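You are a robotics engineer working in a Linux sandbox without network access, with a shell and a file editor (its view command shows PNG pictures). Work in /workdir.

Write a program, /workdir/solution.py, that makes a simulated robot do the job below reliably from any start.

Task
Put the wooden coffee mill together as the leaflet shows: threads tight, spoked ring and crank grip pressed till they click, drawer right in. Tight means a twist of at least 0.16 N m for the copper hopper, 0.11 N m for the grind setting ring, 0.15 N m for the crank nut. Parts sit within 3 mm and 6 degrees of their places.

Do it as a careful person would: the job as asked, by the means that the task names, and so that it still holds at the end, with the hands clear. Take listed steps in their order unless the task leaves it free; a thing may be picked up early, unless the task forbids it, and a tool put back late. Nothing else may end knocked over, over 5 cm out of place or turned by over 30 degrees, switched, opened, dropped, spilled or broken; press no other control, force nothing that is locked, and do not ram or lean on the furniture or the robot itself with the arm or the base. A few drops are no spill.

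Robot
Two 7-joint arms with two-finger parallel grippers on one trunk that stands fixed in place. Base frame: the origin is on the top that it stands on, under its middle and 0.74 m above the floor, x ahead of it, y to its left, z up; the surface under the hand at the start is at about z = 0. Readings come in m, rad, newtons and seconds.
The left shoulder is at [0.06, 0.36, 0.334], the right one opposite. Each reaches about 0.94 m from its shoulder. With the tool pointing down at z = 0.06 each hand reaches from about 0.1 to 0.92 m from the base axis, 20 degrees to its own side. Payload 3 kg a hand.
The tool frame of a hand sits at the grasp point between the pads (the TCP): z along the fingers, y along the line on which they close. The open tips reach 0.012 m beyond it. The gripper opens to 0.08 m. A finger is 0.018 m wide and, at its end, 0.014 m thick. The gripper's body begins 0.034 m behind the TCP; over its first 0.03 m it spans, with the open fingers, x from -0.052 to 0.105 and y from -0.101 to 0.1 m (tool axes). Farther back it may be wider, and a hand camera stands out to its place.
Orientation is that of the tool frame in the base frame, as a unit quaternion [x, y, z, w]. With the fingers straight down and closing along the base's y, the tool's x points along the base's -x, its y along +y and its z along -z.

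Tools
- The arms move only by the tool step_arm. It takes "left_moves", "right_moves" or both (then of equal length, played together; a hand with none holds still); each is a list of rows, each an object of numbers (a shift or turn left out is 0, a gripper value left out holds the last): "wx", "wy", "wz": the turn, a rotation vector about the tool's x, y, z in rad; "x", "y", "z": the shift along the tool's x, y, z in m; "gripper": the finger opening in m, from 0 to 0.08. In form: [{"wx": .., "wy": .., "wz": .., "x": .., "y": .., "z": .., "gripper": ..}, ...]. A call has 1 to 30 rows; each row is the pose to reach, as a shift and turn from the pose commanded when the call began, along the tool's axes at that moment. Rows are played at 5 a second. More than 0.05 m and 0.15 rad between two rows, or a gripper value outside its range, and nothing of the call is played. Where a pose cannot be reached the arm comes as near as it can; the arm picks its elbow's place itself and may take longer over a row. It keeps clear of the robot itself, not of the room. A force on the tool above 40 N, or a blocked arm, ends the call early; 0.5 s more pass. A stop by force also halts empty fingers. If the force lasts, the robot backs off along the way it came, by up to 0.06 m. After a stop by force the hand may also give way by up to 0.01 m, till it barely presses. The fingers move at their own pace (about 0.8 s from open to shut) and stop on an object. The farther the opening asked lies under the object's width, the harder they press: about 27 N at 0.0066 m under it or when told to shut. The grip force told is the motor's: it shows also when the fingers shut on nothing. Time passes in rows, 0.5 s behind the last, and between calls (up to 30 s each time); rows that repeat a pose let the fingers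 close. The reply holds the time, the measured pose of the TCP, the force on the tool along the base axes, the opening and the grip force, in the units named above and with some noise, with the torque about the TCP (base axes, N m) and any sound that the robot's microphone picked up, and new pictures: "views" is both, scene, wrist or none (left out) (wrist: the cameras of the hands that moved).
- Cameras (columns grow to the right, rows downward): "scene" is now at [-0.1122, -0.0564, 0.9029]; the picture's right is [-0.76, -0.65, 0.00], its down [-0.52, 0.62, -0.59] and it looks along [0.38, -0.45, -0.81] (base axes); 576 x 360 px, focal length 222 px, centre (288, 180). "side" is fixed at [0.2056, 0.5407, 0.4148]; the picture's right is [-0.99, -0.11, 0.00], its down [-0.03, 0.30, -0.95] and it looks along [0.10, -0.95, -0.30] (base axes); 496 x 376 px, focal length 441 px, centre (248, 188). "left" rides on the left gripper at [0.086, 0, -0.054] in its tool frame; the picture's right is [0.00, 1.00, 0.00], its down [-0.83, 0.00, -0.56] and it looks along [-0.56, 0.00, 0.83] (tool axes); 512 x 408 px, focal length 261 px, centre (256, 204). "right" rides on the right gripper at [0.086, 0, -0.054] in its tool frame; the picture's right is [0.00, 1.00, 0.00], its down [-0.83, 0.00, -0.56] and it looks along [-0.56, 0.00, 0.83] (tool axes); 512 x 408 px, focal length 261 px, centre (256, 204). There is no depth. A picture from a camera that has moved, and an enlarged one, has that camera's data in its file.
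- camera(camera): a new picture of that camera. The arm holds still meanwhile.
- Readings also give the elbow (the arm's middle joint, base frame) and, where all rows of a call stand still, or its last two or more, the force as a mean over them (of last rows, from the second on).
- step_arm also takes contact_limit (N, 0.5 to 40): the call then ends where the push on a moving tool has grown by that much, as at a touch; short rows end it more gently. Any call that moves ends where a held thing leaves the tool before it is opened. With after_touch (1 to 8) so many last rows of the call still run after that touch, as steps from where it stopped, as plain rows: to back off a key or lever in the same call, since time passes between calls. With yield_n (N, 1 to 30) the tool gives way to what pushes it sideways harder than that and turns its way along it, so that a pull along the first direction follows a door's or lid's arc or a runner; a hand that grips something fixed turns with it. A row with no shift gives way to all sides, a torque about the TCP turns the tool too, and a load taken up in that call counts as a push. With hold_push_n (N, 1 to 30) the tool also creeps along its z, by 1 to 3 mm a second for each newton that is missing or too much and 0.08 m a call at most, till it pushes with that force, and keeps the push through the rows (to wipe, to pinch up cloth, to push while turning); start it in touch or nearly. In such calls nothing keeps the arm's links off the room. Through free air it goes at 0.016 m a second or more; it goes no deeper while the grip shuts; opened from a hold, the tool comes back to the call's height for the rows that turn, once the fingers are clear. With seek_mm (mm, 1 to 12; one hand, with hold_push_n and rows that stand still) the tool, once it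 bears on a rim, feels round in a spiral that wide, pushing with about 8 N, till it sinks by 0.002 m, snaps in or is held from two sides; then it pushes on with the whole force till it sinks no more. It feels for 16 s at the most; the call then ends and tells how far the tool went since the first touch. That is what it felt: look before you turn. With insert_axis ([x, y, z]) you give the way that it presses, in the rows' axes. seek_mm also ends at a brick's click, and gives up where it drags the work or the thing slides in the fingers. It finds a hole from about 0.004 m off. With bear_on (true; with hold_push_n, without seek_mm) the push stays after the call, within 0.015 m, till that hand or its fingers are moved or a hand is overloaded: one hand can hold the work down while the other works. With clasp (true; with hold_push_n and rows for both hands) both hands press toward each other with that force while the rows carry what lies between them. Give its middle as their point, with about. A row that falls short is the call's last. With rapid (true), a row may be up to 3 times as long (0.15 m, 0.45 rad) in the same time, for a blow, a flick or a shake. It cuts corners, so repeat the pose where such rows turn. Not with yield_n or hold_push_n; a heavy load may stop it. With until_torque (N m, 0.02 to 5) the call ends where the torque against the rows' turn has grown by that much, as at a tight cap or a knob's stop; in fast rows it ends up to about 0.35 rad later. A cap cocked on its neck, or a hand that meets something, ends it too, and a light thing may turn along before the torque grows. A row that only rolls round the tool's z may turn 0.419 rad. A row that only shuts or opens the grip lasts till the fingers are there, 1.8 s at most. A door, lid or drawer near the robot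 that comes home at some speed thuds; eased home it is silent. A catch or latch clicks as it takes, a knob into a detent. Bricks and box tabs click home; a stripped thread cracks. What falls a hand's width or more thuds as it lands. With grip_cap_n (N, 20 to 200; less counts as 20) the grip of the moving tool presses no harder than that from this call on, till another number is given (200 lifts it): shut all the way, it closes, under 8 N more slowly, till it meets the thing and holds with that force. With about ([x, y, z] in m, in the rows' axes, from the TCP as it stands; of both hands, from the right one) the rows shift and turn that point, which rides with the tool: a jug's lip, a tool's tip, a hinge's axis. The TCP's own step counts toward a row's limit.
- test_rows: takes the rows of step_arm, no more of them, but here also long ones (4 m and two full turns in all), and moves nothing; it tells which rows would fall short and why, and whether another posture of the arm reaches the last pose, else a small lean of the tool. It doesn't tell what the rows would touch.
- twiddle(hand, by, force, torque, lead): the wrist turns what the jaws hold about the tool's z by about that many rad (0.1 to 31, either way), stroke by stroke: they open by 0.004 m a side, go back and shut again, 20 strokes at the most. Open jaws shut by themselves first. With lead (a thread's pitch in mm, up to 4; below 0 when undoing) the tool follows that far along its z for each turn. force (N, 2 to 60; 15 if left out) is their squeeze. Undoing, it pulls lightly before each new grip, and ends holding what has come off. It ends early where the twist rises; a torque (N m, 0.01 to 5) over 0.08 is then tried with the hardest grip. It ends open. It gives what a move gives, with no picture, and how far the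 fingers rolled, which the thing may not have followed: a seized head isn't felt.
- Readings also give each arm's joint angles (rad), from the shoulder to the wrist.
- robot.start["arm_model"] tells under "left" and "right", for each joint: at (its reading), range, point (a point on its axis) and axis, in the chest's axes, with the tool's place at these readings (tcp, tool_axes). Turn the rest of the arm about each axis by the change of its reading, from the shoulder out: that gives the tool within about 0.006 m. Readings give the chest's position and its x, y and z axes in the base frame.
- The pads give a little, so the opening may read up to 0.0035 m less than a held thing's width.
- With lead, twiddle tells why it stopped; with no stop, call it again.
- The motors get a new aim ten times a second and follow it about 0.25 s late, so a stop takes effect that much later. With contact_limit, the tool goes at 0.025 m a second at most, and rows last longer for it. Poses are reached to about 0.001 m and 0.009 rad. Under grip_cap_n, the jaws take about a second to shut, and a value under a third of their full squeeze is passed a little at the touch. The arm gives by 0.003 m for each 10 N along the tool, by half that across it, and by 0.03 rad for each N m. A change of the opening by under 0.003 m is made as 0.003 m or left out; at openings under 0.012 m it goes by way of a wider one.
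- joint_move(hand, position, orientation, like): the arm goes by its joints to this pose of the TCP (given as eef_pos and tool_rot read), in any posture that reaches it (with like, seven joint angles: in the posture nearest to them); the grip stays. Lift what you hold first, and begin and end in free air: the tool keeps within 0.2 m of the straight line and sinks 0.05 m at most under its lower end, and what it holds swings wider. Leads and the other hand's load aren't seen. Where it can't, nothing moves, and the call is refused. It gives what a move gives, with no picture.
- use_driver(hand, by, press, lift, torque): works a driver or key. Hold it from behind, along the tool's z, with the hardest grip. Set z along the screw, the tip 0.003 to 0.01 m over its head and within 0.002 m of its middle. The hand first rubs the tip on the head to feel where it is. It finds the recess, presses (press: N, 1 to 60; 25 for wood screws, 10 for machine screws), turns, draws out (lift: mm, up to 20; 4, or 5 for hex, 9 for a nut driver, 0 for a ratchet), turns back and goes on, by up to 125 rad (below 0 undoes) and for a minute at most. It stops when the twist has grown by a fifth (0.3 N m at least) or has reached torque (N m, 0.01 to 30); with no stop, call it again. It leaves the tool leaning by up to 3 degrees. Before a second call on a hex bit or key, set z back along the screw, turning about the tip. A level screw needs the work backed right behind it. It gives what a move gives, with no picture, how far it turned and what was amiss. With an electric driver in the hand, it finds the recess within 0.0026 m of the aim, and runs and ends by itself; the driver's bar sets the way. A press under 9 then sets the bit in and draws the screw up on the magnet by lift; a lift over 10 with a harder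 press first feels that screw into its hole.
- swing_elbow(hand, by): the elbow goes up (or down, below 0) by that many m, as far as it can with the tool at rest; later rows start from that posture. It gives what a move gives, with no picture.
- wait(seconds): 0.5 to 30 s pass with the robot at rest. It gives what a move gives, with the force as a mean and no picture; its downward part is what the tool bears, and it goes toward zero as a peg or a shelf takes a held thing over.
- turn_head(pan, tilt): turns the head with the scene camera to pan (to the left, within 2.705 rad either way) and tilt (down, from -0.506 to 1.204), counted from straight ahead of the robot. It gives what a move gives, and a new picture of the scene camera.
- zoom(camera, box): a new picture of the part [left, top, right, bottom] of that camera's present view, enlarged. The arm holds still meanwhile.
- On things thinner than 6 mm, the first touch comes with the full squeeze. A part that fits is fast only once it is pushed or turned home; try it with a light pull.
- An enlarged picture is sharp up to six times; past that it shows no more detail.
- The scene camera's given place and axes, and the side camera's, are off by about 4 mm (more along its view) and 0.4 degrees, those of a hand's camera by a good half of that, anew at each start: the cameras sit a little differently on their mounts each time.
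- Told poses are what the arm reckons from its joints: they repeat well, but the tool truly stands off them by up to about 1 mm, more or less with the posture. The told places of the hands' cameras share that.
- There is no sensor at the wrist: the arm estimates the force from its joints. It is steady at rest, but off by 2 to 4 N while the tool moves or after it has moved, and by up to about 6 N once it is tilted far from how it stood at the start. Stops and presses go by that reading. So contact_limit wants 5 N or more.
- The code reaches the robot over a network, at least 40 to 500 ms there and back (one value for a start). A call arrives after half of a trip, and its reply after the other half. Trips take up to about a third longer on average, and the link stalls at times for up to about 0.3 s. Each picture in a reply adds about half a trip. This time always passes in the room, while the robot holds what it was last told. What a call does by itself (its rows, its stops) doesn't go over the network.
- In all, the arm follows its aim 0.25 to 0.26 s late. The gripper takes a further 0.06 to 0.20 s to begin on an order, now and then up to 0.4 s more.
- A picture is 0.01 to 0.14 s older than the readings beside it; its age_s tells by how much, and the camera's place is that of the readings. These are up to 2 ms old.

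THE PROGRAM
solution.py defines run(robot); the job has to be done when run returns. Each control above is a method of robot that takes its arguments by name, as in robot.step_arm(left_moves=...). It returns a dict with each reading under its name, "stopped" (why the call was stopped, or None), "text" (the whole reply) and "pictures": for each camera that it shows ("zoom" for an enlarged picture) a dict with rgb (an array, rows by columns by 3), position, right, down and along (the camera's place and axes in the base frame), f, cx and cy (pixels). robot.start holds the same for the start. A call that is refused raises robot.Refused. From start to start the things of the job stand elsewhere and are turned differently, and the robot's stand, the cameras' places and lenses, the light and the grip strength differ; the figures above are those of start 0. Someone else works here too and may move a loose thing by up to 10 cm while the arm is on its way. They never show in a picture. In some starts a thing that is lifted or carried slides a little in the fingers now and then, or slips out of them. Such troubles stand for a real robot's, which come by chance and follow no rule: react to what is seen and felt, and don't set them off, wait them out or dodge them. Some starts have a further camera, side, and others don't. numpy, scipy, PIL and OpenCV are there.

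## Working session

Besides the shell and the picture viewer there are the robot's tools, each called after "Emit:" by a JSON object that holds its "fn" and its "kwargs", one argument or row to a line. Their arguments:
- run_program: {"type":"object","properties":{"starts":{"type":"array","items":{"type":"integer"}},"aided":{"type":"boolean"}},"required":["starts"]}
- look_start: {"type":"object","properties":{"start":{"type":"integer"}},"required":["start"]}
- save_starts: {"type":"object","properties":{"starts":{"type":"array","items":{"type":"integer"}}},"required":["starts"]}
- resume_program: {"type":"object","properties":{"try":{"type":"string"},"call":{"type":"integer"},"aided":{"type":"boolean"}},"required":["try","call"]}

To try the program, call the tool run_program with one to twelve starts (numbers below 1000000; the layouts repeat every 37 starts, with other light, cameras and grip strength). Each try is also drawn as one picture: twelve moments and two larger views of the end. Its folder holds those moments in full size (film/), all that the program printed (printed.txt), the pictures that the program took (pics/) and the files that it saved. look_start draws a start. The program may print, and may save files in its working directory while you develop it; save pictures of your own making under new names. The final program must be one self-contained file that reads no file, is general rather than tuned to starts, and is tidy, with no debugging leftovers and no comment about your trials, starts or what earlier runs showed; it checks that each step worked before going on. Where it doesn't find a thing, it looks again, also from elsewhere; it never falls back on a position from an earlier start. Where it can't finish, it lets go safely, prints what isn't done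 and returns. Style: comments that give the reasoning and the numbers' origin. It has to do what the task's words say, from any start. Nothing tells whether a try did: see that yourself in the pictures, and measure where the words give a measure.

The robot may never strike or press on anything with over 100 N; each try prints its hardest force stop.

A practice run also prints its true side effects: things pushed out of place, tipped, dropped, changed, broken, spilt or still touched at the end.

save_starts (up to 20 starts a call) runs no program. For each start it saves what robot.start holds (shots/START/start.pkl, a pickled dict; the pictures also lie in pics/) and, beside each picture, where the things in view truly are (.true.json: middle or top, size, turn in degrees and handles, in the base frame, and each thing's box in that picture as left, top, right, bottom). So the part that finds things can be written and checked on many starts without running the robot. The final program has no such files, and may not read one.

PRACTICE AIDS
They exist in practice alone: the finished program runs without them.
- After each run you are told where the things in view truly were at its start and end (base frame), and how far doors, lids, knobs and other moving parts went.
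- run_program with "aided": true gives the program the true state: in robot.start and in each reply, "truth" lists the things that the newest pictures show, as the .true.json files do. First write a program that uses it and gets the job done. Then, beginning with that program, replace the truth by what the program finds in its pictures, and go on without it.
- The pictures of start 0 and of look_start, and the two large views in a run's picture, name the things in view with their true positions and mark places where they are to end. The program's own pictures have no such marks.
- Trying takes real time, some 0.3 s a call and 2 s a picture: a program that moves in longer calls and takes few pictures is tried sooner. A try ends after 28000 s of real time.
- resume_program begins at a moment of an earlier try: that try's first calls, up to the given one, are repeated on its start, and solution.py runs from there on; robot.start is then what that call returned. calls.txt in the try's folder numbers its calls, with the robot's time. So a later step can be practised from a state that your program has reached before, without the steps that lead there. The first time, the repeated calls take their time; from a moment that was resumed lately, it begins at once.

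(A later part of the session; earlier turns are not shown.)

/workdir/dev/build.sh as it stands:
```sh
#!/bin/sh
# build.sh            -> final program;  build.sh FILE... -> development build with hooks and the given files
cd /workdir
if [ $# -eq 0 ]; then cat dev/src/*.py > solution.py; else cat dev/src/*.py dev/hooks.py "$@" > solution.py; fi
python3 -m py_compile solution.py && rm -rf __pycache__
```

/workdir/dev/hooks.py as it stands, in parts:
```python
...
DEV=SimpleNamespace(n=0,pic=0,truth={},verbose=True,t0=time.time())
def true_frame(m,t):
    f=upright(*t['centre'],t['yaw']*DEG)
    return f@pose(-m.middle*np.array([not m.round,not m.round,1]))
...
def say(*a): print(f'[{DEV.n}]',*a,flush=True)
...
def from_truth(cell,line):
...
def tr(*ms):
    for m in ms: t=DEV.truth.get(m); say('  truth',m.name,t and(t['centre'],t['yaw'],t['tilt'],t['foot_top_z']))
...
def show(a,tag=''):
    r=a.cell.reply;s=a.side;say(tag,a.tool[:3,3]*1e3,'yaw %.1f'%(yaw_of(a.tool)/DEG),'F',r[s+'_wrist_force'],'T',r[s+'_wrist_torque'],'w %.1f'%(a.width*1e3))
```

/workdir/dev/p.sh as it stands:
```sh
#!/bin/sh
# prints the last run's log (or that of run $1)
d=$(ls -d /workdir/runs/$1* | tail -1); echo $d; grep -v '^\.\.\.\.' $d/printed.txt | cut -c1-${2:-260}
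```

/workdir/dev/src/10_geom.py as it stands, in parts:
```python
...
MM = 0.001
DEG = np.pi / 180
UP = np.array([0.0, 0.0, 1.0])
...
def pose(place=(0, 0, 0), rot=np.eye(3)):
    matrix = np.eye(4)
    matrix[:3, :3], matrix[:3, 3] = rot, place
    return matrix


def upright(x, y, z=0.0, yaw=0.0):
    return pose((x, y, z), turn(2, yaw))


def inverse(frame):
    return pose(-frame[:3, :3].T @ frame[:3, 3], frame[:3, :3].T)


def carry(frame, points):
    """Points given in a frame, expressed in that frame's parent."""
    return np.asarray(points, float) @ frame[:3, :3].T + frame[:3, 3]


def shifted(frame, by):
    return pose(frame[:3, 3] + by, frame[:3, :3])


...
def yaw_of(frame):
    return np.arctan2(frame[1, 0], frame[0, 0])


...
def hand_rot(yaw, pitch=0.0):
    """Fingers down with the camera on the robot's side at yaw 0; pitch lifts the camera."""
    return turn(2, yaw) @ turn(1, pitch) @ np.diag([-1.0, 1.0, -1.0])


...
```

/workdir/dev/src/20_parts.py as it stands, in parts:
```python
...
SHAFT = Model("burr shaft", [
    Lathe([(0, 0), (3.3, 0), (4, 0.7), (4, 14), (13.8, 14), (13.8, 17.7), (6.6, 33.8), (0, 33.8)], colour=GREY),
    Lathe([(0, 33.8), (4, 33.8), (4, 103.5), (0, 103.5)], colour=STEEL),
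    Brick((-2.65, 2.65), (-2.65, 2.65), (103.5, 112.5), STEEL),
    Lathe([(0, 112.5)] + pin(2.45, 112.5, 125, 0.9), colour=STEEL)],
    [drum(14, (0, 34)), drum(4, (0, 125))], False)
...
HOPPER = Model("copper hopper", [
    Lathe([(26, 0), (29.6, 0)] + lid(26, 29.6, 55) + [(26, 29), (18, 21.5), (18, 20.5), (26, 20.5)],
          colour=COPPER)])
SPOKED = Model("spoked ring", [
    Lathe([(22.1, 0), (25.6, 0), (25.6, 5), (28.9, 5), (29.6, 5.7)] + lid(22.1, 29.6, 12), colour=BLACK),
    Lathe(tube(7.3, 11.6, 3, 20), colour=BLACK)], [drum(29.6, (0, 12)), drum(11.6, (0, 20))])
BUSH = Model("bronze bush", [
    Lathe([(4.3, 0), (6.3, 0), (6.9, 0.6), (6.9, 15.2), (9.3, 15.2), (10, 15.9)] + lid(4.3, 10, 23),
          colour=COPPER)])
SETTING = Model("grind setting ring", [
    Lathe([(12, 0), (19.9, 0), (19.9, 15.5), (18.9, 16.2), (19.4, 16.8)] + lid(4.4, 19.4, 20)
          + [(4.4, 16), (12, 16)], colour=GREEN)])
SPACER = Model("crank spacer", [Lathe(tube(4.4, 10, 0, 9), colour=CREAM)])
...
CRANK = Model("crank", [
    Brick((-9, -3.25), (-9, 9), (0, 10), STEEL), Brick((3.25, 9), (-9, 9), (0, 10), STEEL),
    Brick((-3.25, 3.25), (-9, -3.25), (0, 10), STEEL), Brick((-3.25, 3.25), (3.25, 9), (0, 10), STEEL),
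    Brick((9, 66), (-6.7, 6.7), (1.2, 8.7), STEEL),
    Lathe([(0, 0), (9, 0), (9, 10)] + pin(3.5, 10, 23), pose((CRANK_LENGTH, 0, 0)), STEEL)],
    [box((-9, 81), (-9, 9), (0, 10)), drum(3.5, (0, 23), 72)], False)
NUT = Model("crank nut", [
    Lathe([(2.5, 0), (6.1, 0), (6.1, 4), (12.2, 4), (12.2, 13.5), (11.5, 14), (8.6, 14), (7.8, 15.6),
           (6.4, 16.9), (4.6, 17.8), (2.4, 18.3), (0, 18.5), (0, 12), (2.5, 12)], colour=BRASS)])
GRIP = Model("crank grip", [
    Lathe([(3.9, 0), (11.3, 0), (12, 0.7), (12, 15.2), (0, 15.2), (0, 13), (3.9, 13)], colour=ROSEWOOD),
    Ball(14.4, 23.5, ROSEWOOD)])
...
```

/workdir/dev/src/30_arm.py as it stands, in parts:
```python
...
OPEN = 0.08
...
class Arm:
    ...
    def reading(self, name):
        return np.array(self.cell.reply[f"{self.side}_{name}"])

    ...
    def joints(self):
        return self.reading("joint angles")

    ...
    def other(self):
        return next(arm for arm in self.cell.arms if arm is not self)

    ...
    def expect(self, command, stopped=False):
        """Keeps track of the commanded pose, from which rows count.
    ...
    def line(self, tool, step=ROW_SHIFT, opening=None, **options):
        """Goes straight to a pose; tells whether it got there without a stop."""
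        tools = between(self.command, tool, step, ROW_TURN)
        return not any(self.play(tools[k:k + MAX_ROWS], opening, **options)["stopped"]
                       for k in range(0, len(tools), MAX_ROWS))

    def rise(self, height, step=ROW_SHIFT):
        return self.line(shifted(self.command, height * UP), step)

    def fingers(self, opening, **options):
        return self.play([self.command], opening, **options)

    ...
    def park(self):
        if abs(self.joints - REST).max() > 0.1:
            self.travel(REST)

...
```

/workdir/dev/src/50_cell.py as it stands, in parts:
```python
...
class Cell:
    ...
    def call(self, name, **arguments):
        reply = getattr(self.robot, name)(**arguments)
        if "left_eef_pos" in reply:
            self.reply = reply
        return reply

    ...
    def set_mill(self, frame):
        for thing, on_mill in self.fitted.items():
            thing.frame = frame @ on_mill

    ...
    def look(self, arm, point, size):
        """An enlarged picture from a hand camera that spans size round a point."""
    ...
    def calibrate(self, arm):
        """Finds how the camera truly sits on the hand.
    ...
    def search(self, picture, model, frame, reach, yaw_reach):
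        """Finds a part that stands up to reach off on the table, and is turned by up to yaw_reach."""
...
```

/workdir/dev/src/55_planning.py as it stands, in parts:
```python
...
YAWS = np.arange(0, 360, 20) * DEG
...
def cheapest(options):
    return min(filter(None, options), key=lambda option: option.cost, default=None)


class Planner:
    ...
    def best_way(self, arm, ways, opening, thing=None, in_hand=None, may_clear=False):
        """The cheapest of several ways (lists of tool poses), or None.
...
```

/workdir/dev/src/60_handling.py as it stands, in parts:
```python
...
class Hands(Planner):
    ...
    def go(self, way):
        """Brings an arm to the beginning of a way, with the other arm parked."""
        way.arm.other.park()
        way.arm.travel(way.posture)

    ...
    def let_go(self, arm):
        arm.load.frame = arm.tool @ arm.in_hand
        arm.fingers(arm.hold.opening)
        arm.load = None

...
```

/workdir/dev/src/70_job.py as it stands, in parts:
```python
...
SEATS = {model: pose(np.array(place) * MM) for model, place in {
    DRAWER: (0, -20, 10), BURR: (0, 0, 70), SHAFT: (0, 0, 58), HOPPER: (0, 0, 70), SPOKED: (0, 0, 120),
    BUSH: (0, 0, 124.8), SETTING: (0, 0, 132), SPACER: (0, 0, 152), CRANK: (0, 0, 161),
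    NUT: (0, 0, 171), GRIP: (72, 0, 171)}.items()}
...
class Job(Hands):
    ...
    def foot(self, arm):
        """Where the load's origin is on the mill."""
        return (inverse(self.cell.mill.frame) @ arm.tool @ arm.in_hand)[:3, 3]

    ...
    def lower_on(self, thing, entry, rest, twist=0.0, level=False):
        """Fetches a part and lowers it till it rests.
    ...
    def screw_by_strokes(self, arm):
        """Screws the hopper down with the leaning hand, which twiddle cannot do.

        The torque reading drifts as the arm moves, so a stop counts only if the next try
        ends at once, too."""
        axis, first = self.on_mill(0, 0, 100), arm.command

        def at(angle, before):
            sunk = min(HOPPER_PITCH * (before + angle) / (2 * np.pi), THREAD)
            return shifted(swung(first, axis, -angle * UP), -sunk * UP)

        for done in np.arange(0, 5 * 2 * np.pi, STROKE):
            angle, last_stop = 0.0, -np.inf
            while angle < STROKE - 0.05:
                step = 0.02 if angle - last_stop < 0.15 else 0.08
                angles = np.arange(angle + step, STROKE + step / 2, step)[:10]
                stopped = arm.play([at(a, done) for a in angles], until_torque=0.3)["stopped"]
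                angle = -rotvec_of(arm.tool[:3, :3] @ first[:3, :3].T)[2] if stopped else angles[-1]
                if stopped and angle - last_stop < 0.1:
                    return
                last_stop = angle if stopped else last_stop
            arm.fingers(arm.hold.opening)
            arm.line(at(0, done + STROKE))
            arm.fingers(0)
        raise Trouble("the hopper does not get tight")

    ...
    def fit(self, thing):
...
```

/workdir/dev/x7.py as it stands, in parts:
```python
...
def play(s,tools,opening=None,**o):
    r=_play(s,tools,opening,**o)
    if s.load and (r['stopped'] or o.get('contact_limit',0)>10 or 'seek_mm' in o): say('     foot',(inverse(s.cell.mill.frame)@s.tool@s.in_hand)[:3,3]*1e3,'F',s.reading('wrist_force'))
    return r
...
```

Emit:
{"fn": "resume_program", "kwargs": {
  "try": "025_start3",
  "call": 296,
  "aided": true
}}

```text
start 3: the program ran to its end; ended at 700 s after 14 calls; force stops 0; side effects: none; picture: runs/026_start3/film.png
truly, at the start (base frame, m): wooden coffee mill middle [0.423, -0.133, 0.04], turned -91.0 degrees; grounds drawer middle [0.288, -0.41, 0.022], turned 168.0 degrees; ring burr middle [0.102, -0.19, 0.01], turned -41.0 degrees; burr shaft middle [0.431, -0.3, 0.066], turned -89.0 degrees; bronze bush middle [0.262, -0.236, 0.012], turned -160.0 degrees; crank spacer middle [0.317, -0.221, 0.004], turned -138.0 degrees; mill crank middle [0.252, 0.01, 0.012], turned 62.0 degrees; copper hopper middle [0.218, -0.117, 0.028], turned 55.0 degrees; spoked bearing ring middle [0.418, 0.107, 0.01], turned -141.0 degrees; grind setting ring middle [0.299, -0.097, 0.01], turned -91.0 degrees; crank nut middle [0.395, -0.01, 0.009], turned 109.0 degrees; crank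 grip middle [0.326, 0.115, 0.014], turned -128.0 degrees; shaft holder middle [0.432, -0.335, 0.014], turned -89.0 degrees; leaflet middle [0.614, -0.078, 0.133], turned -89.0 degrees; mesh filter middle [0.44, 0.25, 0.032], turned -90.0 degrees; teal dripper middle [0.31, 0.239, 0.033], turned -90.0 degrees
truly, at the end (base frame, m): wooden coffee mill middle [0.425, -0.136, 0.04], turned -93.0 degrees; grounds drawer middle [0.387, -0.134, 0.032], turned -94.0 degrees; ring burr middle [0.425, -0.136, 0.08], turned 7.0 degrees; burr shaft middle [0.425, -0.136, 0.121], turned -96.0 degrees; bronze bush middle [0.424, -0.136, 0.138], turned -103.0 degrees; crank spacer middle [0.424, -0.136, 0.162], turned 40.0 degrees; mill crank middle [0.488, -0.311, 0.021], turned 142.0 degrees; copper hopper middle [0.425, -0.136, 0.097], turned 70.0 degrees; spoked bearing ring middle [0.425, -0.136, 0.131], turned -114.0 degrees; grind setting ring middle [0.425, -0.136, 0.148], turned 85.0 degrees; crank nut middle [0.395, -0.01, 0.009], turned 109.0 degrees; crank grip middle [0.326, 0.115, 0.014], turned -128.0 degrees; leaflet middle [0.614, -0.078, 0.133], turned -89.0 degrees; mesh filter middle [0.44, 0.25, 0.032], turned -90.0 degrees; teal dripper middle [0.31, 0.239, 0.033], turned -90.0 degrees; shaft holder middle [0.432, -0.335, 0.014], turned -89.0 degrees
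[0.425, -0.136, 0.148], 85.0, 0, [0.138, 0.158])
[296]   truth crank spacer ([0.424, -0.136, 0.162], 40.0, 0, [0.158, 0.167])
[296]   truth crank ([0.488, -0.311, 0.021], 142.0, 14, [0.0, 0.042])
[296]   truth crank nut ([0.395, -0.01, 0.009], 109.0, 0, [0.0, 0.019])
[296]   truth crank grip ([0.326, 0.115, 0.014], -128.0, 84, [-0.008, 0.036])
[296]   truth mill body ([0.425, -0.136, 0.04], -93.0, 0, [0.0, 0.08])
[296] view 0.9313938228221389
[296] view 1.378749707734664
[296] view 1.0607181576062508
[299] start [('ring', -114.0, 0, [0.121, 0.141]), ('shaft', -96.0, 0, [0.058, 0.183]), ('crank', 142.0, 14, [0.0, 0.042]), ('nut', 109.0, 0, [0.0, 0.019]), ('grip', -128.0, 84, [-0.008, 0.036])]
[303] step_arm r {} [426.5 -17.  153.4] F [-0.3, -1.0, 1.0] T [-0.1, 0.16, 0.17] w 31.9 | right hand out of reach, approached as far as the arm can: row 1 (row 1: the arm would meet the other arm; short by 0.027 m and 0.087 rad)
Traceback (most recent call last):
  File "solution.py", line 1805, in run
    j.lower_on(c.things[NUT],.183,6.4*MM,level=True); side(c,'on',.07)
    ~~~~~~~~~~^^^^^^^^^^^^^^^^^^^^^^^^^^^^^^^^^^^^^^
  File "solution.py", line 1591, in lower_on
    way = self.fetch(thing, options, work)
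  File "solution.py", line 1803, in fetch
    hold=options[0]; g=j.best_grasp(a,thing,thing.frame,hold,False); j.take(thing,g); return j.bring(a,work)
                                                                     ~~~~~~^^^^^^^^^
  File "solution.py", line 1379, in take
    self.go(grasp)
    ~~~~~~~^^^^^^^
  File "solution.py", line 1319, in go
    way.arm.travel(way.posture)
    ~~~~~~~~~~~~~~^^^^^^^^^^^^^
  File "solution.py", line 753, in travel
    raise Trouble(f"the {self.side} arm was stopped on its way")
<run_path>.Trouble: the right arm was stopped on its way
............................................................................................................................................................................................................................................................................................................................................................................................................................................................................................................................................................................................................................................................................................................................
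```

```bash
cd /workdir; dev/p.sh 026 420 | grep -v 'saved\| plan \| move ' | head -70
```

```text
/workdir/runs/026_start3
[296]   truth drawer ([0.387, -0.134, 0.032], -94.0, 0, [0.01, 0.054])
[296]   truth ring burr ([0.425, -0.136, 0.08], 7.0, 0, [0.07, 0.09])
[296]   truth burr shaft ([0.425, -0.136, 0.121], -96.0, 0, [0.058, 0.183])
[296]   truth copper hopper ([0.425, -0.136, 0.097], 70.0, 0, [0.07, 0.125])
[296]   truth spoked ring ([0.425, -0.136, 0.131], -114.0, 0, [0.121, 0.141])
[296]   truth bronze bush ([0.424, -0.136, 0.138], -103.0, 0, [0.126, 0.149])
[296]   truth grind setting ring ([0.425, -0.136, 0.148], 85.0, 0, [0.138, 0.158])
[296]   truth crank spacer ([0.424, -0.136, 0.162], 40.0, 0, [0.158, 0.167])
[296]   truth crank ([0.488, -0.311, 0.021], 142.0, 14, [0.0, 0.042])
[296]   truth crank nut ([0.395, -0.01, 0.009], 109.0, 0, [0.0, 0.019])
[296]   truth crank grip ([0.326, 0.115, 0.014], -128.0, 84, [-0.008, 0.036])
[296]   truth mill body ([0.425, -0.136, 0.04], -93.0, 0, [0.0, 0.08])
[296] view 0.9313938228221389
[296] view 1.378749707734664
[296] view 1.0607181576062508
[299] start [('ring', -114.0, 0, [0.121, 0.141]), ('shaft', -96.0, 0, [0.058, 0.183]), ('crank', 142.0, 14, [0.0, 0.042]), ('nut', 109.0, 0, [0.0, 0.019]), ('grip', -128.0, 84, [-0.008, 0.036])]
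[303] step_arm r {} [426.5 -17.  153.4] F [-0.3, -1.0, 1.0] T [-0.1, 0.16, 0.17] w 31.9 | right hand out of reach, approached as far as the arm can: row 1 (row 1: the arm would meet the other arm; short by 0.027 m and 0.087 rad)
Traceback (most recent call last):
  File "solution.py", line 1805, in run
    j.lower_on(c.things[NUT],.183,6.4*MM,level=True); side(c,'on',.07)
    ~~~~~~~~~~^^^^^^^^^^^^^^^^^^^^^^^^^^^^^^^^^^^^^^
  File "solution.py", line 1591, in lower_on
    way = self.fetch(thing, options, work)
  File "solution.py", line 1803, in fetch
    hold=options[0]; g=j.best_grasp(a,thing,thing.frame,hold,False); j.take(thing,g); return j.bring(a,work)
                                                                     ~~~~~~^^^^^^^^^
  File "solution.py", line 1379, in take
    self.go(grasp)
    ~~~~~~~^^^^^^^
  File "solution.py", line 1319, in go
    way.arm.travel(way.posture)
    ~~~~~~~~~~~~~~^^^^^^^^^^^^^
  File "solution.py", line 753, in travel
    raise Trouble(f"the {self.side} arm was stopped on its way")
<run_path>.Trouble: the right arm was stopped on its way
```

```bash
cd /workdir; cat > dev/x8.py <<'E'
exec_lines=None
LINES={0:-.033,2:-.033,11:-.033,29:-.033,5:-.133,13:-.133,6:.117,9:.117,10:.117,23:.117,35:.117,12:.067,17:.067,18:.067,20:.067,32:.067,33:.067}
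def state(c,a,tag):
    P=c.look(a,carry(c.mill.frame,(.0,0,.17)),.09); cv2.imwrite(f'side_{DEV.n:03d}_{tag}.jpg',P.rgb[::-1,::-1,::-1]); c.call('camera',camera='scene')
    say(tag,[(m.name.split()[-1],DEV.truth[m]['yaw'],DEV.truth[m]['tilt'],DEV.truth[m]['foot_top_z']) for m in(SPOKED,SHAFT,CRANK,NUT,GRIP)])
def run(robot):
    DEV.verbose=False
    try:
        c=Cell(robot); j=Job(c); from_truth(c,.167)
        for a in c.arms: a.other.park(); c.calibrate(a)
        for m in (SHAFT,HOPPER,SPOKED,BUSH,SETTING,SPACER,CRANK):
            for k in range(3):
                try: j.fit(c.things[m]); break
                except Trouble as e:
                    say('TROUBLE',e); c.call('camera',camera='left'); c.call('camera',camera='right'); tr(m)
                    for a in c.arms:
                        if a.load and a.width<.002: a.load=None
                    if any(a.load for a in c.arms) or k==2: raise
                    if m is not SHAFT: c.things[m].frame=true_frame(m,DEV.truth[m])
        say('=====')
        a=j.lower_on(c.things[NUT],.183,6.4*MM,level=True); show(a,'on'); state(c,a,'on')
        for k in range(4):
            r=c.call('twiddle',hand=a.side,by=9.4,force=15,torque=.25,lead=.9); a.expect(a.tool,True); show(a); state(c,a,'tw')
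        DEV.verbose=True
        a.fingers(0)
        if a.joints[6]*a.sign[6]>1.2:
            a.fingers(.036); a.line(a.command@upright(0,0,0,-1.5)); a.fingers(0)
        show(a,'closed')
        for push in(10,20,30):
            a.play([a.command@upright(0,0,0,x) for x in np.linspace(0,.3,16)],hold_push_n=push); a.expect(a.tool,True); state(c,a,'push%d'%push)
        a.fingers(.036); show(a,'opened'); a.load=None; c.things[NUT].frame=c.mill.frame@SEATS[NUT]; c.fitted[c.things[NUT]]=SEATS[NUT]; a.rise(.07)
        DEV.verbose=False; state(c,a,'up')
        yaw=DEV.truth[CRANK]['yaw']*DEG-yaw_of(c.mill.frame)
        P=c.look(a,carry(c.mill.frame,(0,0,.17)),.2); f,sh=c.search(P,CRANK,c.mill.frame@upright(0,0,.161,yaw),.001,.05)
        on=inverse(c.mill.frame)@f; on=upright(0,0,.161,yaw_of(on)); c.fitted[c.things[CRANK]]=on; c.set_mill(c.mill.frame); SEATS[GRIP]=on@pose((.072,0,.01))
        th=c.things[GRIP]; w=cheapest(j.best_way(b,[[pose(th.middle+UP*.1,hand_rot(y))] for y in YAWS],OPEN) for b in c.arms); j.go(w)
        P=c.look(w.arm,th.middle,.07); th.frame,sh=c.search(P,GRIP,th.frame,.008,np.pi)
        a=j.lower_on(th,.184,3*MM); show(a,'grip on'); state(c,a,'gripon')
        for k in range(9):
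            r=a.play([shifted(a.command,-.5*MM*k*UP) for k in range(1,4)],contact_limit=30); show(a,'press'); say(j.foot(a)*1e3)
            if 'snap' in r['text'] or a.reading('wrist_force')[2]>30: break
        state(c,a,'pressed'); j.let_go(a); a.rise(.07); state(c,a,'end')
    except Exception: traceback.print_exc(file=__import__('sys').stdout)
    print('.'*700)
E
sed -i 's/step = 0.02 if angle - last_stop < 0.15 else 0.08/step = 0.02 if angle - last_stop < 0.15 else 0.1/; s/STROKE + step \/ 2, step)\[:10\]/STROKE + step \/ 2, step)[:20]/' dev/src/70_job.py; dev/build.sh dev/x8.py
```

```text
(no output)
```

Emit:
{"fn": "run_program", "kwargs": {
  "starts": [3,25],
  "aided": true
}}

```text
start 3: the program ran to its end; ended at 315 s after 149 calls; force stops 0; side effects: mill spider is still touched; picture: runs/027_start3/film.png
truly, at the start (base frame, m): wooden coffee mill middle [0.423, -0.133, 0.04], turned -91.0 degrees; grounds drawer middle [0.288, -0.41, 0.022], turned 168.0 degrees; ring burr middle [0.102, -0.19, 0.01], turned -41.0 degrees; burr shaft middle [0.431, -0.3, 0.066], turned -89.0 degrees; bronze bush middle [0.262, -0.236, 0.012], turned -160.0 degrees; crank spacer middle [0.317, -0.221, 0.004], turned -138.0 degrees; mill crank middle [0.252, 0.01, 0.012], turned 62.0 degrees; copper hopper middle [0.218, -0.117, 0.028], turned 55.0 degrees; spoked bearing ring middle [0.418, 0.107, 0.01], turned -141.0 degrees; grind setting ring middle [0.299, -0.097, 0.01], turned -91.0 degrees; crank nut middle [0.395, -0.01, 0.009], turned 109.0 degrees; crank grip middle [0.326, 0.115, 0.014], turned -128.0 degrees; shaft holder middle [0.432, -0.335, 0.014], turned -89.0 degrees; leaflet middle [0.614, -0.078, 0.133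], turned -89.0 degrees; mesh filter middle [0.44, 0.25, 0.032], turned -90.0 degrees; teal dripper middle [0.31, 0.239, 0.033], turned -90.0 degrees
truly, at the end (base frame, m): wooden coffee mill middle [0.423, -0.133, 0.04], turned -92.0 degrees; grounds drawer middle [0.288, -0.41, 0.022], turned 168.0 degrees; ring burr middle [0.102, -0.19, 0.01], turned -41.0 degrees; burr shaft middle [0.423, -0.133, 0.121], turned -97.0 degrees; bronze bush middle [0.262, -0.236, 0.012], turned -160.0 degrees; crank spacer middle [0.317, -0.221, 0.004], turned -138.0 degrees; mill crank middle [0.252, 0.01, 0.012], turned 62.0 degrees; copper hopper middle [0.423, -0.133, 0.098], turned 51.0 degrees; spoked bearing ring middle [0.423, -0.133, 0.131], turned 90.0 degrees; grind setting ring middle [0.299, -0.097, 0.01], turned -91.0 degrees; crank nut middle [0.395, -0.01, 0.009], turned 109.0 degrees; crank grip middle [0.326, 0.115, 0.014], turned -128.0 degrees; leaflet middle [0.614, -0.078, 0.133], turned -89.0 degrees; shaft holder middle [0.432, -0.335, 0.014], turned -90.0 degrees; mesh filter middle [0.44, 0.25, 0.032], turned -90.0 degrees; teal dripper middle [0.31, 0.239, 0.033], turned -90.0 degrees
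 w 21.3 | stopped in row 3 (right hand): touch
[134] step_arm r {'contact_limit': 7.0} [ 422.8 -132.4  148.4] F [-1.6, -1.3, -2.8] T [-0.19, -0.47, 0.45] w 21.3 | stopped in row 5 (right hand): touch
[135] step_arm r {'contact_limit': 7.0} [ 422.5 -132.8  148.4] F [-1.1, -1.9, -3.4] T [-0.11, -0.53, 0.51] w 21.3 | stopped in row 3 (right hand): touch
[137] step_arm r {'contact_limit': 7.0} [ 423.6 -133.   148.5] F [-6.3, -2.5, -2.2] T [-0.07, -0.31, 0.38] w 21.3 | stopped in row 4 (right hand): touch
[138] step_arm r {'contact_limit': 7.0} [ 423.6 -133.   148.5] F [-5.8, -3.0, -0.7] T [0.2, -0.3, 0.31] w 21.3 | stopped in row 2 (right hand): touch
[140] step_arm r {'contact_limit': 7.0} [ 423.6 -132.6  148.5] F [-5.6, -3.2, 2.3] T [0.03, -0.19, 0.45] w 21.3 | stopped in row 3 (right hand): touch
[141] step_arm r {'contact_limit': 7.0} [ 423.5 -132.5  148.5] F [-6.1, -3.6, 2.2] T [0.0, -0.23, 0.53] w 21.3 | stopped in row 3 (right hand): touch
[143] step_arm r {'contact_limit': 7.0} [ 423.5 -133.   148.6] F [-4.1, 0.4, -0.9] T [-0.24, -0.37, 0.58] w 21.3 | stopped in row 3 (right hand): touch
[144] step_arm r {'contact_limit': 7.0} [ 423.5 -133.1  148.5] F [-2.2, -1.1, -2.1] T [-0.28, -0.15, 0.53] w 21.3 | stopped in row 3 (right hand): touch
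[144] TROUBLE the spoked ring does not go down to its place
[146]   truth spoked ring ([0.423, -0.133, 0.131], 90.0, 0, [0.121, 0.142])
Traceback (most recent call last):
  File "solution.py", line 1798, in run
    try: j.fit(c.things[m]); break
         ~~~~~^^^^^^^^^^^^^
  File "solution.py", line 1665, in fit
    arm = self.lower_on(thing, 0.125, 1.5 * MM)
  File "solution.py", line 1608, in lower_on
    raise Trouble(f"the {thing} does not go down to its place")
<run_path>.Trouble: the spoked ring does not go down to its place
............................................................................................................................................................................................................................................................................................................................................................................................................................................................................................................................................................................................................................................................................................................................

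start 25: the program ran to its end; ended at 433 s after 207 calls; force stops 0; side effects: mill dial is still touched; picture: runs/027_start25/film.png
truly, at the start (base frame, m): wooden coffee mill middle [0.401, -0.1, 0.04], turned -81.0 degrees; grounds drawer middle [0.272, -0.43, 0.022], turned -115.0 degrees; ring burr middle [0.238, -0.315, 0.01], turned -62.0 degrees; burr shaft middle [0.426, -0.28, 0.066], turned -93.0 degrees; bronze bush middle [0.5, -0.348, 0.012], turned 38.0 degrees; crank spacer middle [0.104, 0.087, 0.004], turned 101.0 degrees; mill crank middle [0.265, -0.134, 0.012], turned -147.0 degrees; copper hopper middle [0.136, -0.175, 0.028], turned -111.0 degrees; spoked bearing ring middle [0.341, 0.1, 0.01], turned -60.0 degrees; grind setting ring middle [0.275, 0.011, 0.01], turned -68.0 degrees; crank nut middle [0.105, -0.088, 0.009], turned -110.0 degrees; crank grip middle [0.118, -0.016, 0.014], turned -30.0 degrees; leaflet middle [0.598, -0.048, 0.133], turned -92.0 degrees; shaft holder middle [0.424, -0.315, 0.014], turned -93.0 degrees; mesh filter middle [0.44, 0.25, 0.032], turned -90.0 degrees; leaflet middle [0.624, 0.435, 0.133], turned -90.0 degrees
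truly, at the end (base frame, m): wooden coffee mill middle [0.401, -0.098, 0.04], turned -82.0 degrees; grounds drawer middle [0.272, -0.43, 0.022], turned -115.0 degrees; ring burr middle [0.238, -0.315, 0.01], turned -62.0 degrees; burr shaft middle [0.401, -0.098, 0.121], turned -83.0 degrees; bronze bush middle [0.401, -0.098, 0.137], turned -67.0 degrees; crank spacer middle [0.104, 0.087, 0.004], turned 101.0 degrees; mill crank middle [0.265, -0.134, 0.012], turned -147.0 degrees; copper hopper middle [0.401, -0.098, 0.098], turned 162.0 degrees; spoked bearing ring middle [0.401, -0.098, 0.13], turned 77.0 degrees; grind setting ring middle [0.401, -0.098, 0.149], turned -82.0 degrees; crank nut middle [0.105, -0.088, 0.009], turned -110.0 degrees; crank grip middle [0.118, -0.016, 0.014], turned -30.0 degrees; leaflet middle [0.598, -0.048, 0.133], turned -92.0 degrees; shaft holder middle [0.424, -0.315, 0.014], turned -93.0 degrees; teal dripper middle [0.31, 0.239, 0.033], turned -90.0 degrees; mesh filter middle [0.44, 0.25, 0.032], turned -90.0 degrees
-0.01] w 37.4 | stopped in row 4 (left hand): touch
[192] step_arm l {'contact_limit': 7.0} [401.2 -96.2 157.6] F [-3.5, 0.1, 0.4] T [-0.06, 0.08, -0.02] w 37.4 | stopped in row 2 (left hand): touch
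[194] step_arm l {'contact_limit': 7.0} [401.  -95.8 157.6] F [-1.3, -2.4, 0.0] T [0.04, -0.01, 0.0] w 37.4 | stopped in row 5 (left hand): touch
[195] step_arm l {'contact_limit': 7.0} [401.  -95.9 157.6] F [-1.2, 0.0, 0.6] T [0.06, -0.16, -0.07] w 37.4 | stopped in row 4 (left hand): touch
[197] step_arm l {'contact_limit': 7.0} [400.9 -96.5 159.1] F [0.6, 0.4, -1.6] T [-0.03, -0.08, -0.01] w 37.4 | stopped in row 4 (left hand): touch
[198] step_arm l {'contact_limit': 7.0} [400.6 -96.5 157.5] F [0.4, 0.7, -0.1] T [0.02, -0.07, 0.06] w 37.4 | stopped in row 4 (left hand): touch
[199] step_arm l {'contact_limit': 7.0} [400.6 -96.5 157.5] F [0.7, 0.6, -0.3] T [0.02, -0.06, 0.07] w 37.4 | stopped in row 3 (left hand): touch
[201] step_arm l {'contact_limit': 7.0} [401.5 -96.1 160. ] F [-0.2, 0.5, -0.4] T [-0.1, -0.12, 0.0] w 37.4 | stopped in row 4 (left hand): touch
[202] step_arm l {'contact_limit': 7.0} [401.2 -96.  159.8] F [-0.2, -0.2, -0.6] T [-0.06, -0.14, -0.02] w 37.4 | stopped in row 4 (left hand): touch
[202] TROUBLE the grind setting ring does not go down to its place
[204]   truth grind setting ring ([0.401, -0.098, 0.149], -82.0, 0, [0.139, 0.159])
Traceback (most recent call last):
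  File "solution.py", line 1798, in run
    try: j.fit(c.things[m]); break
         ~~~~~^^^^^^^^^^^^^
  File "solution.py", line 1670, in fit
    arm = self.lower_on(thing, 0.140, 4.5 * MM, level=True)
  File "solution.py", line 1608, in lower_on
    raise Trouble(f"the {thing} does not go down to its place")
<run_path>.Trouble: the grind setting ring does not go down to its place
............................................................................................................................................................................................................................................................................................................................................................................................................................................................................................................................................................................................................................................................................................................................
```

```bash
cd /workdir; for s in 3 25; do dev/p.sh 027_start$s 330 | grep  'TROUBLE'; dev/p.sh 027_start$s 330 | sed -n '/=====/,$p' | grep -v 'saved\|touch$' | head -70; done
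```

```text
[144] TROUBLE the spoked ring does not go down to its place
[202] TROUBLE the grind setting ring does not go down to its place
```

```bash
cd /workdir; dev/p.sh 027_start3 170 | sed -n '/copper hopper at/,$p' | cut -c1-170| sed 's/{.contact_limit.: 7.0}//; s/T \[.*\] w/w/' | head -32;  dev/p.sh 027_start25 170 | sed -n '/copper hopper at/,$p' | sed 's/{.contact_limit.: 7.0}//; s/T \[.*\] w/w/'| head -50
```

```text
[43]   fit011 copper hopper at [ 218.96 -117.21   -0.19] yaw 55.0 tilt 0.0 share 0.87
[50]   fit012 copper hopper at [ 423.87 -134.07  194.68] yaw 48.4 tilt 0.4 share 0.79
[50]   in hand moved [-0.16 -0.03  0.1 ] [-0.03  0.27 -0.03] origin [-28.64   0.    37.01]
[51]   fit013 mill at [ 423.21 -133.61   -0.83] yaw -91.6 tilt 0.0 share 0.83
[53] step_arm r  [ 424.2 -132.7  120.8] F [-1.8, -1.1, -1.8] w 58.9 | stopped in row 20 (right hand): touch
[54] step_arm r  [ 424.2 -132.7  120.8] F [-1.6, -1.1, -2.0] w 58.9 | stopped in row 2 (right hand): touch
[91] step_arm r {'until_torque': 0.3} [ 424.8 -133.   116.4] F [-1.1, -0.7, -1.6] w 58.9 | stopped in row 9 (right hand): the torque grew by the am
[92] step_arm r {'until_torque': 0.3} [ 424.8 -133.1  116.4] F [-2.6, 0.0, -0.7] w 58.9 | stopped in row 4 (right hand): the torque grew by the amou
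[95]   fit014 mill at [ 423.5  -133.2    -1.15] yaw -91.5 tilt 0.0 share 0.87
[95] plan spoked ring right cost 2.5+1.2 w23 pitch 35 in way [] uses [('r', 1.2)] 0.7s
[99]   fit015 spoked ring at [419.52 107.1   -0.41] yaw -141.0 tilt 0.0 share 0.93
[107]   fit016 spoked ring at [ 424.4  -133.93  193.86] yaw 88.5 tilt 0.7 share 0.89
[107]   in hand moved [-0.43 -0.02 -0.73] [-0.03  1.1  -0.02] origin [-14.71   0.    22.57]
[108]   fit017 mill at [ 423.49 -133.23   -1.38] yaw -91.5 tilt 0.0 share 0.89
[110] step_arm r  [ 423.1 -132.5  150.9] F [-0.9, 0.1, -2.0] w 21.3 | stopped in row 12 (right hand): touch
[111] step_arm r  [ 422.9 -132.5  150.8] F [-1.0, 0.2, -2.8] w 21.3 | stopped in row 3 (right hand): touch
[113] step_arm r  [ 423.8 -132.8  151.4] F [-3.0, -0.7, -3.7] w 21.3 | stopped in row 3 (right hand): touch
[114] step_arm r  [ 422.9 -132.8  150.8] F [-3.0, -0.9, -3.4] w 21.3 | stopped in row 4 (right hand): touch
[116] step_arm r  [ 423.  -132.8  148.7] F [-2.5, -3.4, -0.5] w 21.3 | stopped in row 6 (right hand): touch
[117] step_arm r  [ 423.  -132.7  148.7] F [-2.7, -1.5, -0.3] w 21.3 | stopped in row 3 (right hand): touch
[119] step_arm r  [ 423.3 -133.   148.5] F [-4.2, -2.8, -2.2] w 21.3 | stopped in row 5 (right hand): touch
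[120] step_arm r  [ 423.2 -133.2  148.5] F [-2.1, -1.1, -1.9] w 21.3 | stopped in row 3 (right hand): touch
[122] step_arm r  [ 422.9 -133.5  148.6] F [-2.6, -1.3, -0.1] w 21.3 | stopped in row 4 (right hand): touch
[123] step_arm r  [ 422.7 -133.5  148.6] F [-2.1, -1.6, -0.5] w 21.3 | stopped in row 3 (right hand): touch
[125] step_arm r  [ 423.3 -132.8  149.3] F [-2.7, -1.4, -3.0] w 21.3 | stopped in row 3 (right hand): touch
[126] step_arm r  [ 423.3 -132.9  148.7] F [-3.6, -1.7, -2.7] w 21.3 | stopped in row 3 (right hand): touch
[128] step_arm r  [ 423.1 -132.4  148.5] F [0.1, -3.1, -2.0] w 21.3 | stopped in row 4 (right hand): touch
[129] step_arm r  [ 423.1 -132.4  148.4] F [0.4, -1.6, -1.9] w 21.3 | stopped in row 3 (right hand): touch
[131] step_arm r  [ 423.3 -133.1  148.6] F [-4.3, -0.7, -3.0] w 21.3 | stopped in row 3 (right hand): touch
[132] step_arm r  [ 423.5 -133.1  148.6] F [-7.0, -1.5, -2.4] w 21.3 | stopped in row 3 (right hand): touch
[134] step_arm r  [ 422.8 -132.4  148.4] F [-1.6, -1.3, -2.8] w 21.3 | stopped in row 5 (right hand): touch
[135] step_arm r  [ 422.5 -132.8  148.4] F [-1.1, -1.9, -3.4] w 21.3 | stopped in row 3 (right hand): touch
[43]   fit011 copper hopper at [ 137.13 -173.15   -0.11] yaw -111.0 tilt 0.0 share 0.89
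[50]   fit012 copper hopper at [399.42 -98.35 192.39] yaw 158.5 tilt 0.4 share 0.70
[50]   in hand moved [-0.91  0.27  1.56] [-0.25 -0.05 -0.17] origin [-29.39   0.52  38.77]
[51]   fit013 mill at [401.64 -98.67  -0.56] yaw -81.6 tilt 0.0 share 0.93
[53] step_arm l  [ 401.3 -101.5  124.9] F [-0.2, 0.3, -3.1] w 57.8 | stopped in row 19 (left hand): touch
[54] step_arm l  [ 400.3 -101.2  121.2] F [0.4, -2.2, -3.0] w 57.8 | stopped in row 4 (left hand): touch
[92] step_arm l {'until_torque': 0.3} [399.1 -99.8 115.8] F [1.1, -1.2, -0.6] w 57.8 | stopped in row 8 (left hand): the torque grew by the amount
[93] step_arm l {'until_torque': 0.3} [399.1 -99.8 115.8] F [0.9, -1.4, -1.3] w 57.8 | stopped in row 3 (left hand): the torque grew by the amount 
[96]   fit014 mill at [401.46 -96.72  -0.85] yaw -81.8 tilt 0.0 share 0.88
[96] plan spoked ring right cost 2.5+0.9 w23 pitch 35 in way [] uses [('r', 0.9)] 0.6s
[103]   fit015 spoked ring at [340.56 101.27   0.1 ] yaw -60.0 tilt 0.0 share 0.92
[110]   fit016 spoked ring at [400.19 -97.49 193.11] yaw 78.0 tilt 0.4 share 0.80
[110]   in hand moved [ 0.26 -0.42  0.68] [0.15 0.33 0.07] origin [-14.78  -0.51  24.69]
[111]   fit017 mill at [400.2  -99.54  -0.07] yaw -82.0 tilt 0.0 share 0.87
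[113] step_arm r  [402.4 -97.8 151.9] F [-1.0, 0.5, 0.6] w 21.0 | stopped in row 14 (right hand): touch
[114] step_arm r  [402.4 -97.8 151.6] F [0.0, 0.7, 0.9] w 21.0 | stopped in row 3 (right hand): touch
[116] step_arm r  [401.2 -98.1 151.8] F [-0.9, 0.1, 1.1] w 21.0 | stopped in row 4 (right hand): touch
[117] step_arm r  [401.3 -98.4 151.9] F [-0.9, 0.0, 1.2] w 21.0 | stopped in row 3 (right hand): touch
[119] step_arm r  [401.8 -97.2 151.7] F [-0.1, 0.4, 1.9] w 21.0 | stopped in row 5 (right hand): touch
[120] step_arm r  [402.7 -97.2 150.6] F [2.8, 1.2, 2.5] w 21.0 | stopped in row 3 (right hand): touch
[121] step_arm r  [402.8 -97.2 150.5] F [3.4, 1.5, 2.0] w 21.0 | stopped in row 3 (right hand): touch
[125] step_arm r {'contact_limit': 30} [402.7 -97.1 148.3] F [-0.6, -2.4, 17.4] w 21.0 | heard: snap
[128]   fit018 mill at [399.86 -99.45   0.01] yaw -81.9 tilt 0.0 share 0.87
[128] plan bronze bush right cost 2.6+2.2 w20 pitch 0 in way [] uses [('r', 2.2)] 0.3s
[132]   fit019 bronze bush at [ 499.87 -347.83    0.59] yaw 38.0 tilt 0.0 share 0.97
[139]   fit020 bronze bush at [ 399.91 -100.15  195.68] yaw -61.7 tilt 0.4 share 0.95
[139]   in hand moved [-0.17 -0.62 -0.56] [ 0.14  0.29 -0.  ] origin [ 0.14 -0.69 28.44]
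[140]   fit021 mill at [399.9  -99.27   0.76] yaw -81.9 tilt 0.0 share 0.87
[143] step_arm r  [400.4 -98.4 154.7] F [-0.4, 0.3, 0.0] w 18.1 | stopped in row 8 (right hand): touch
[144] step_arm r  [400.2 -98.5 154.7] F [-1.0, 0.9, 0.0] w 18.1 | stopped in row 3 (right hand): touch
[147]   fit022 mill at [399.78 -99.18   0.82] yaw -81.9 tilt 0.0 share 0.87
[147] plan grind setting ring left cost 2.2+1.5 w40 pitch 0 in way [] uses [('l', 1.5), ('r', 2.1)] 0.4s
[153]   fit023 grind setting ring at [275.84  13.33  -0.07] yaw -68.0 tilt 0.0 share 0.94
[160]   fit024 grind setting ring at [398.58 -97.69 198.34] yaw -82.0 tilt 0.2 share 0.71
[160]   in hand moved [-0.46  0.09 -1.47] [-0.14 -0.28 -0.  ] origin [-0.62  0.14 19.29]
[161]   fit025 mill at [401.33 -96.76  -0.57] yaw -81.8 tilt 0.0 share 0.88
[163] step_arm l  [401.5 -96.2 175. ] F [1.3, -0.5, 0.6] w 37.4 | stopped in row 5 (left hand): touch
[164] step_arm l  [401.2 -96.7 174.6] F [1.3, -0.9, -1.4] w 37.4 | stopped in row 4 (left hand): touch
[166] step_arm l  [401.4 -95.9 174.9] F [0.6, 0.3, -0.2] w 37.4 | stopped in row 5 (left hand): touch
[167] step_arm l  [401.2 -96.1 174.1] F [0.4, -0.4, -0.8] w 37.4 | stopped in row 5 (left hand): touch
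[168] step_arm l  [400.6 -96.8 157.6] F [1.0, -0.7, 1.3] w 37.4 | stopped in row 14 (left hand): touch
[169] step_arm l  [400.6 -96.8 157.6] F [0.9, -0.8, 1.0] w 37.4 | stopped in row 4 (left hand): touch
[171] step_arm l  [401.  -96.7 157.6] F [-0.6, 0.3, 0.2] w 37.4 | stopped in row 5 (left hand): touch
[172] step_arm l  [401.1 -96.8 157.6] F [-0.4, 0.6, -0.4] w 37.4 | stopped in row 3 (left hand): touch
[174] step_arm l  [401.  -95.8 160.1] F [-0.4, -2.0, 0.1] w 37.4 | stopped in row 4 (left hand): touch
[175] step_arm l  [401.3 -95.6 160.3] F [-0.7, -2.9, -0.1] w 37.4 | stopped in row 4 (left hand): touch
[177] step_arm l  [402.1 -95.5 161. ] F [-0.8, 0.1, -0.6] w 37.4 | stopped in row 4 (left hand): touch
[178] step_arm l  [402.  -95.5 160.9] F [-0.1, -0.5, -1.1] w 37.4 | stopped in row 4 (left hand): touch
[180] step_arm l  [400.3 -96.5 157.5] F [0.6, -0.2, 0.6] w 37.4 | stopped in row 5 (left hand): touch
[181] step_arm l  [400.3 -96.5 157.5] F [0.3, -0.6, 0.8] w 37.4 | stopped in row 4 (left hand): touch
```

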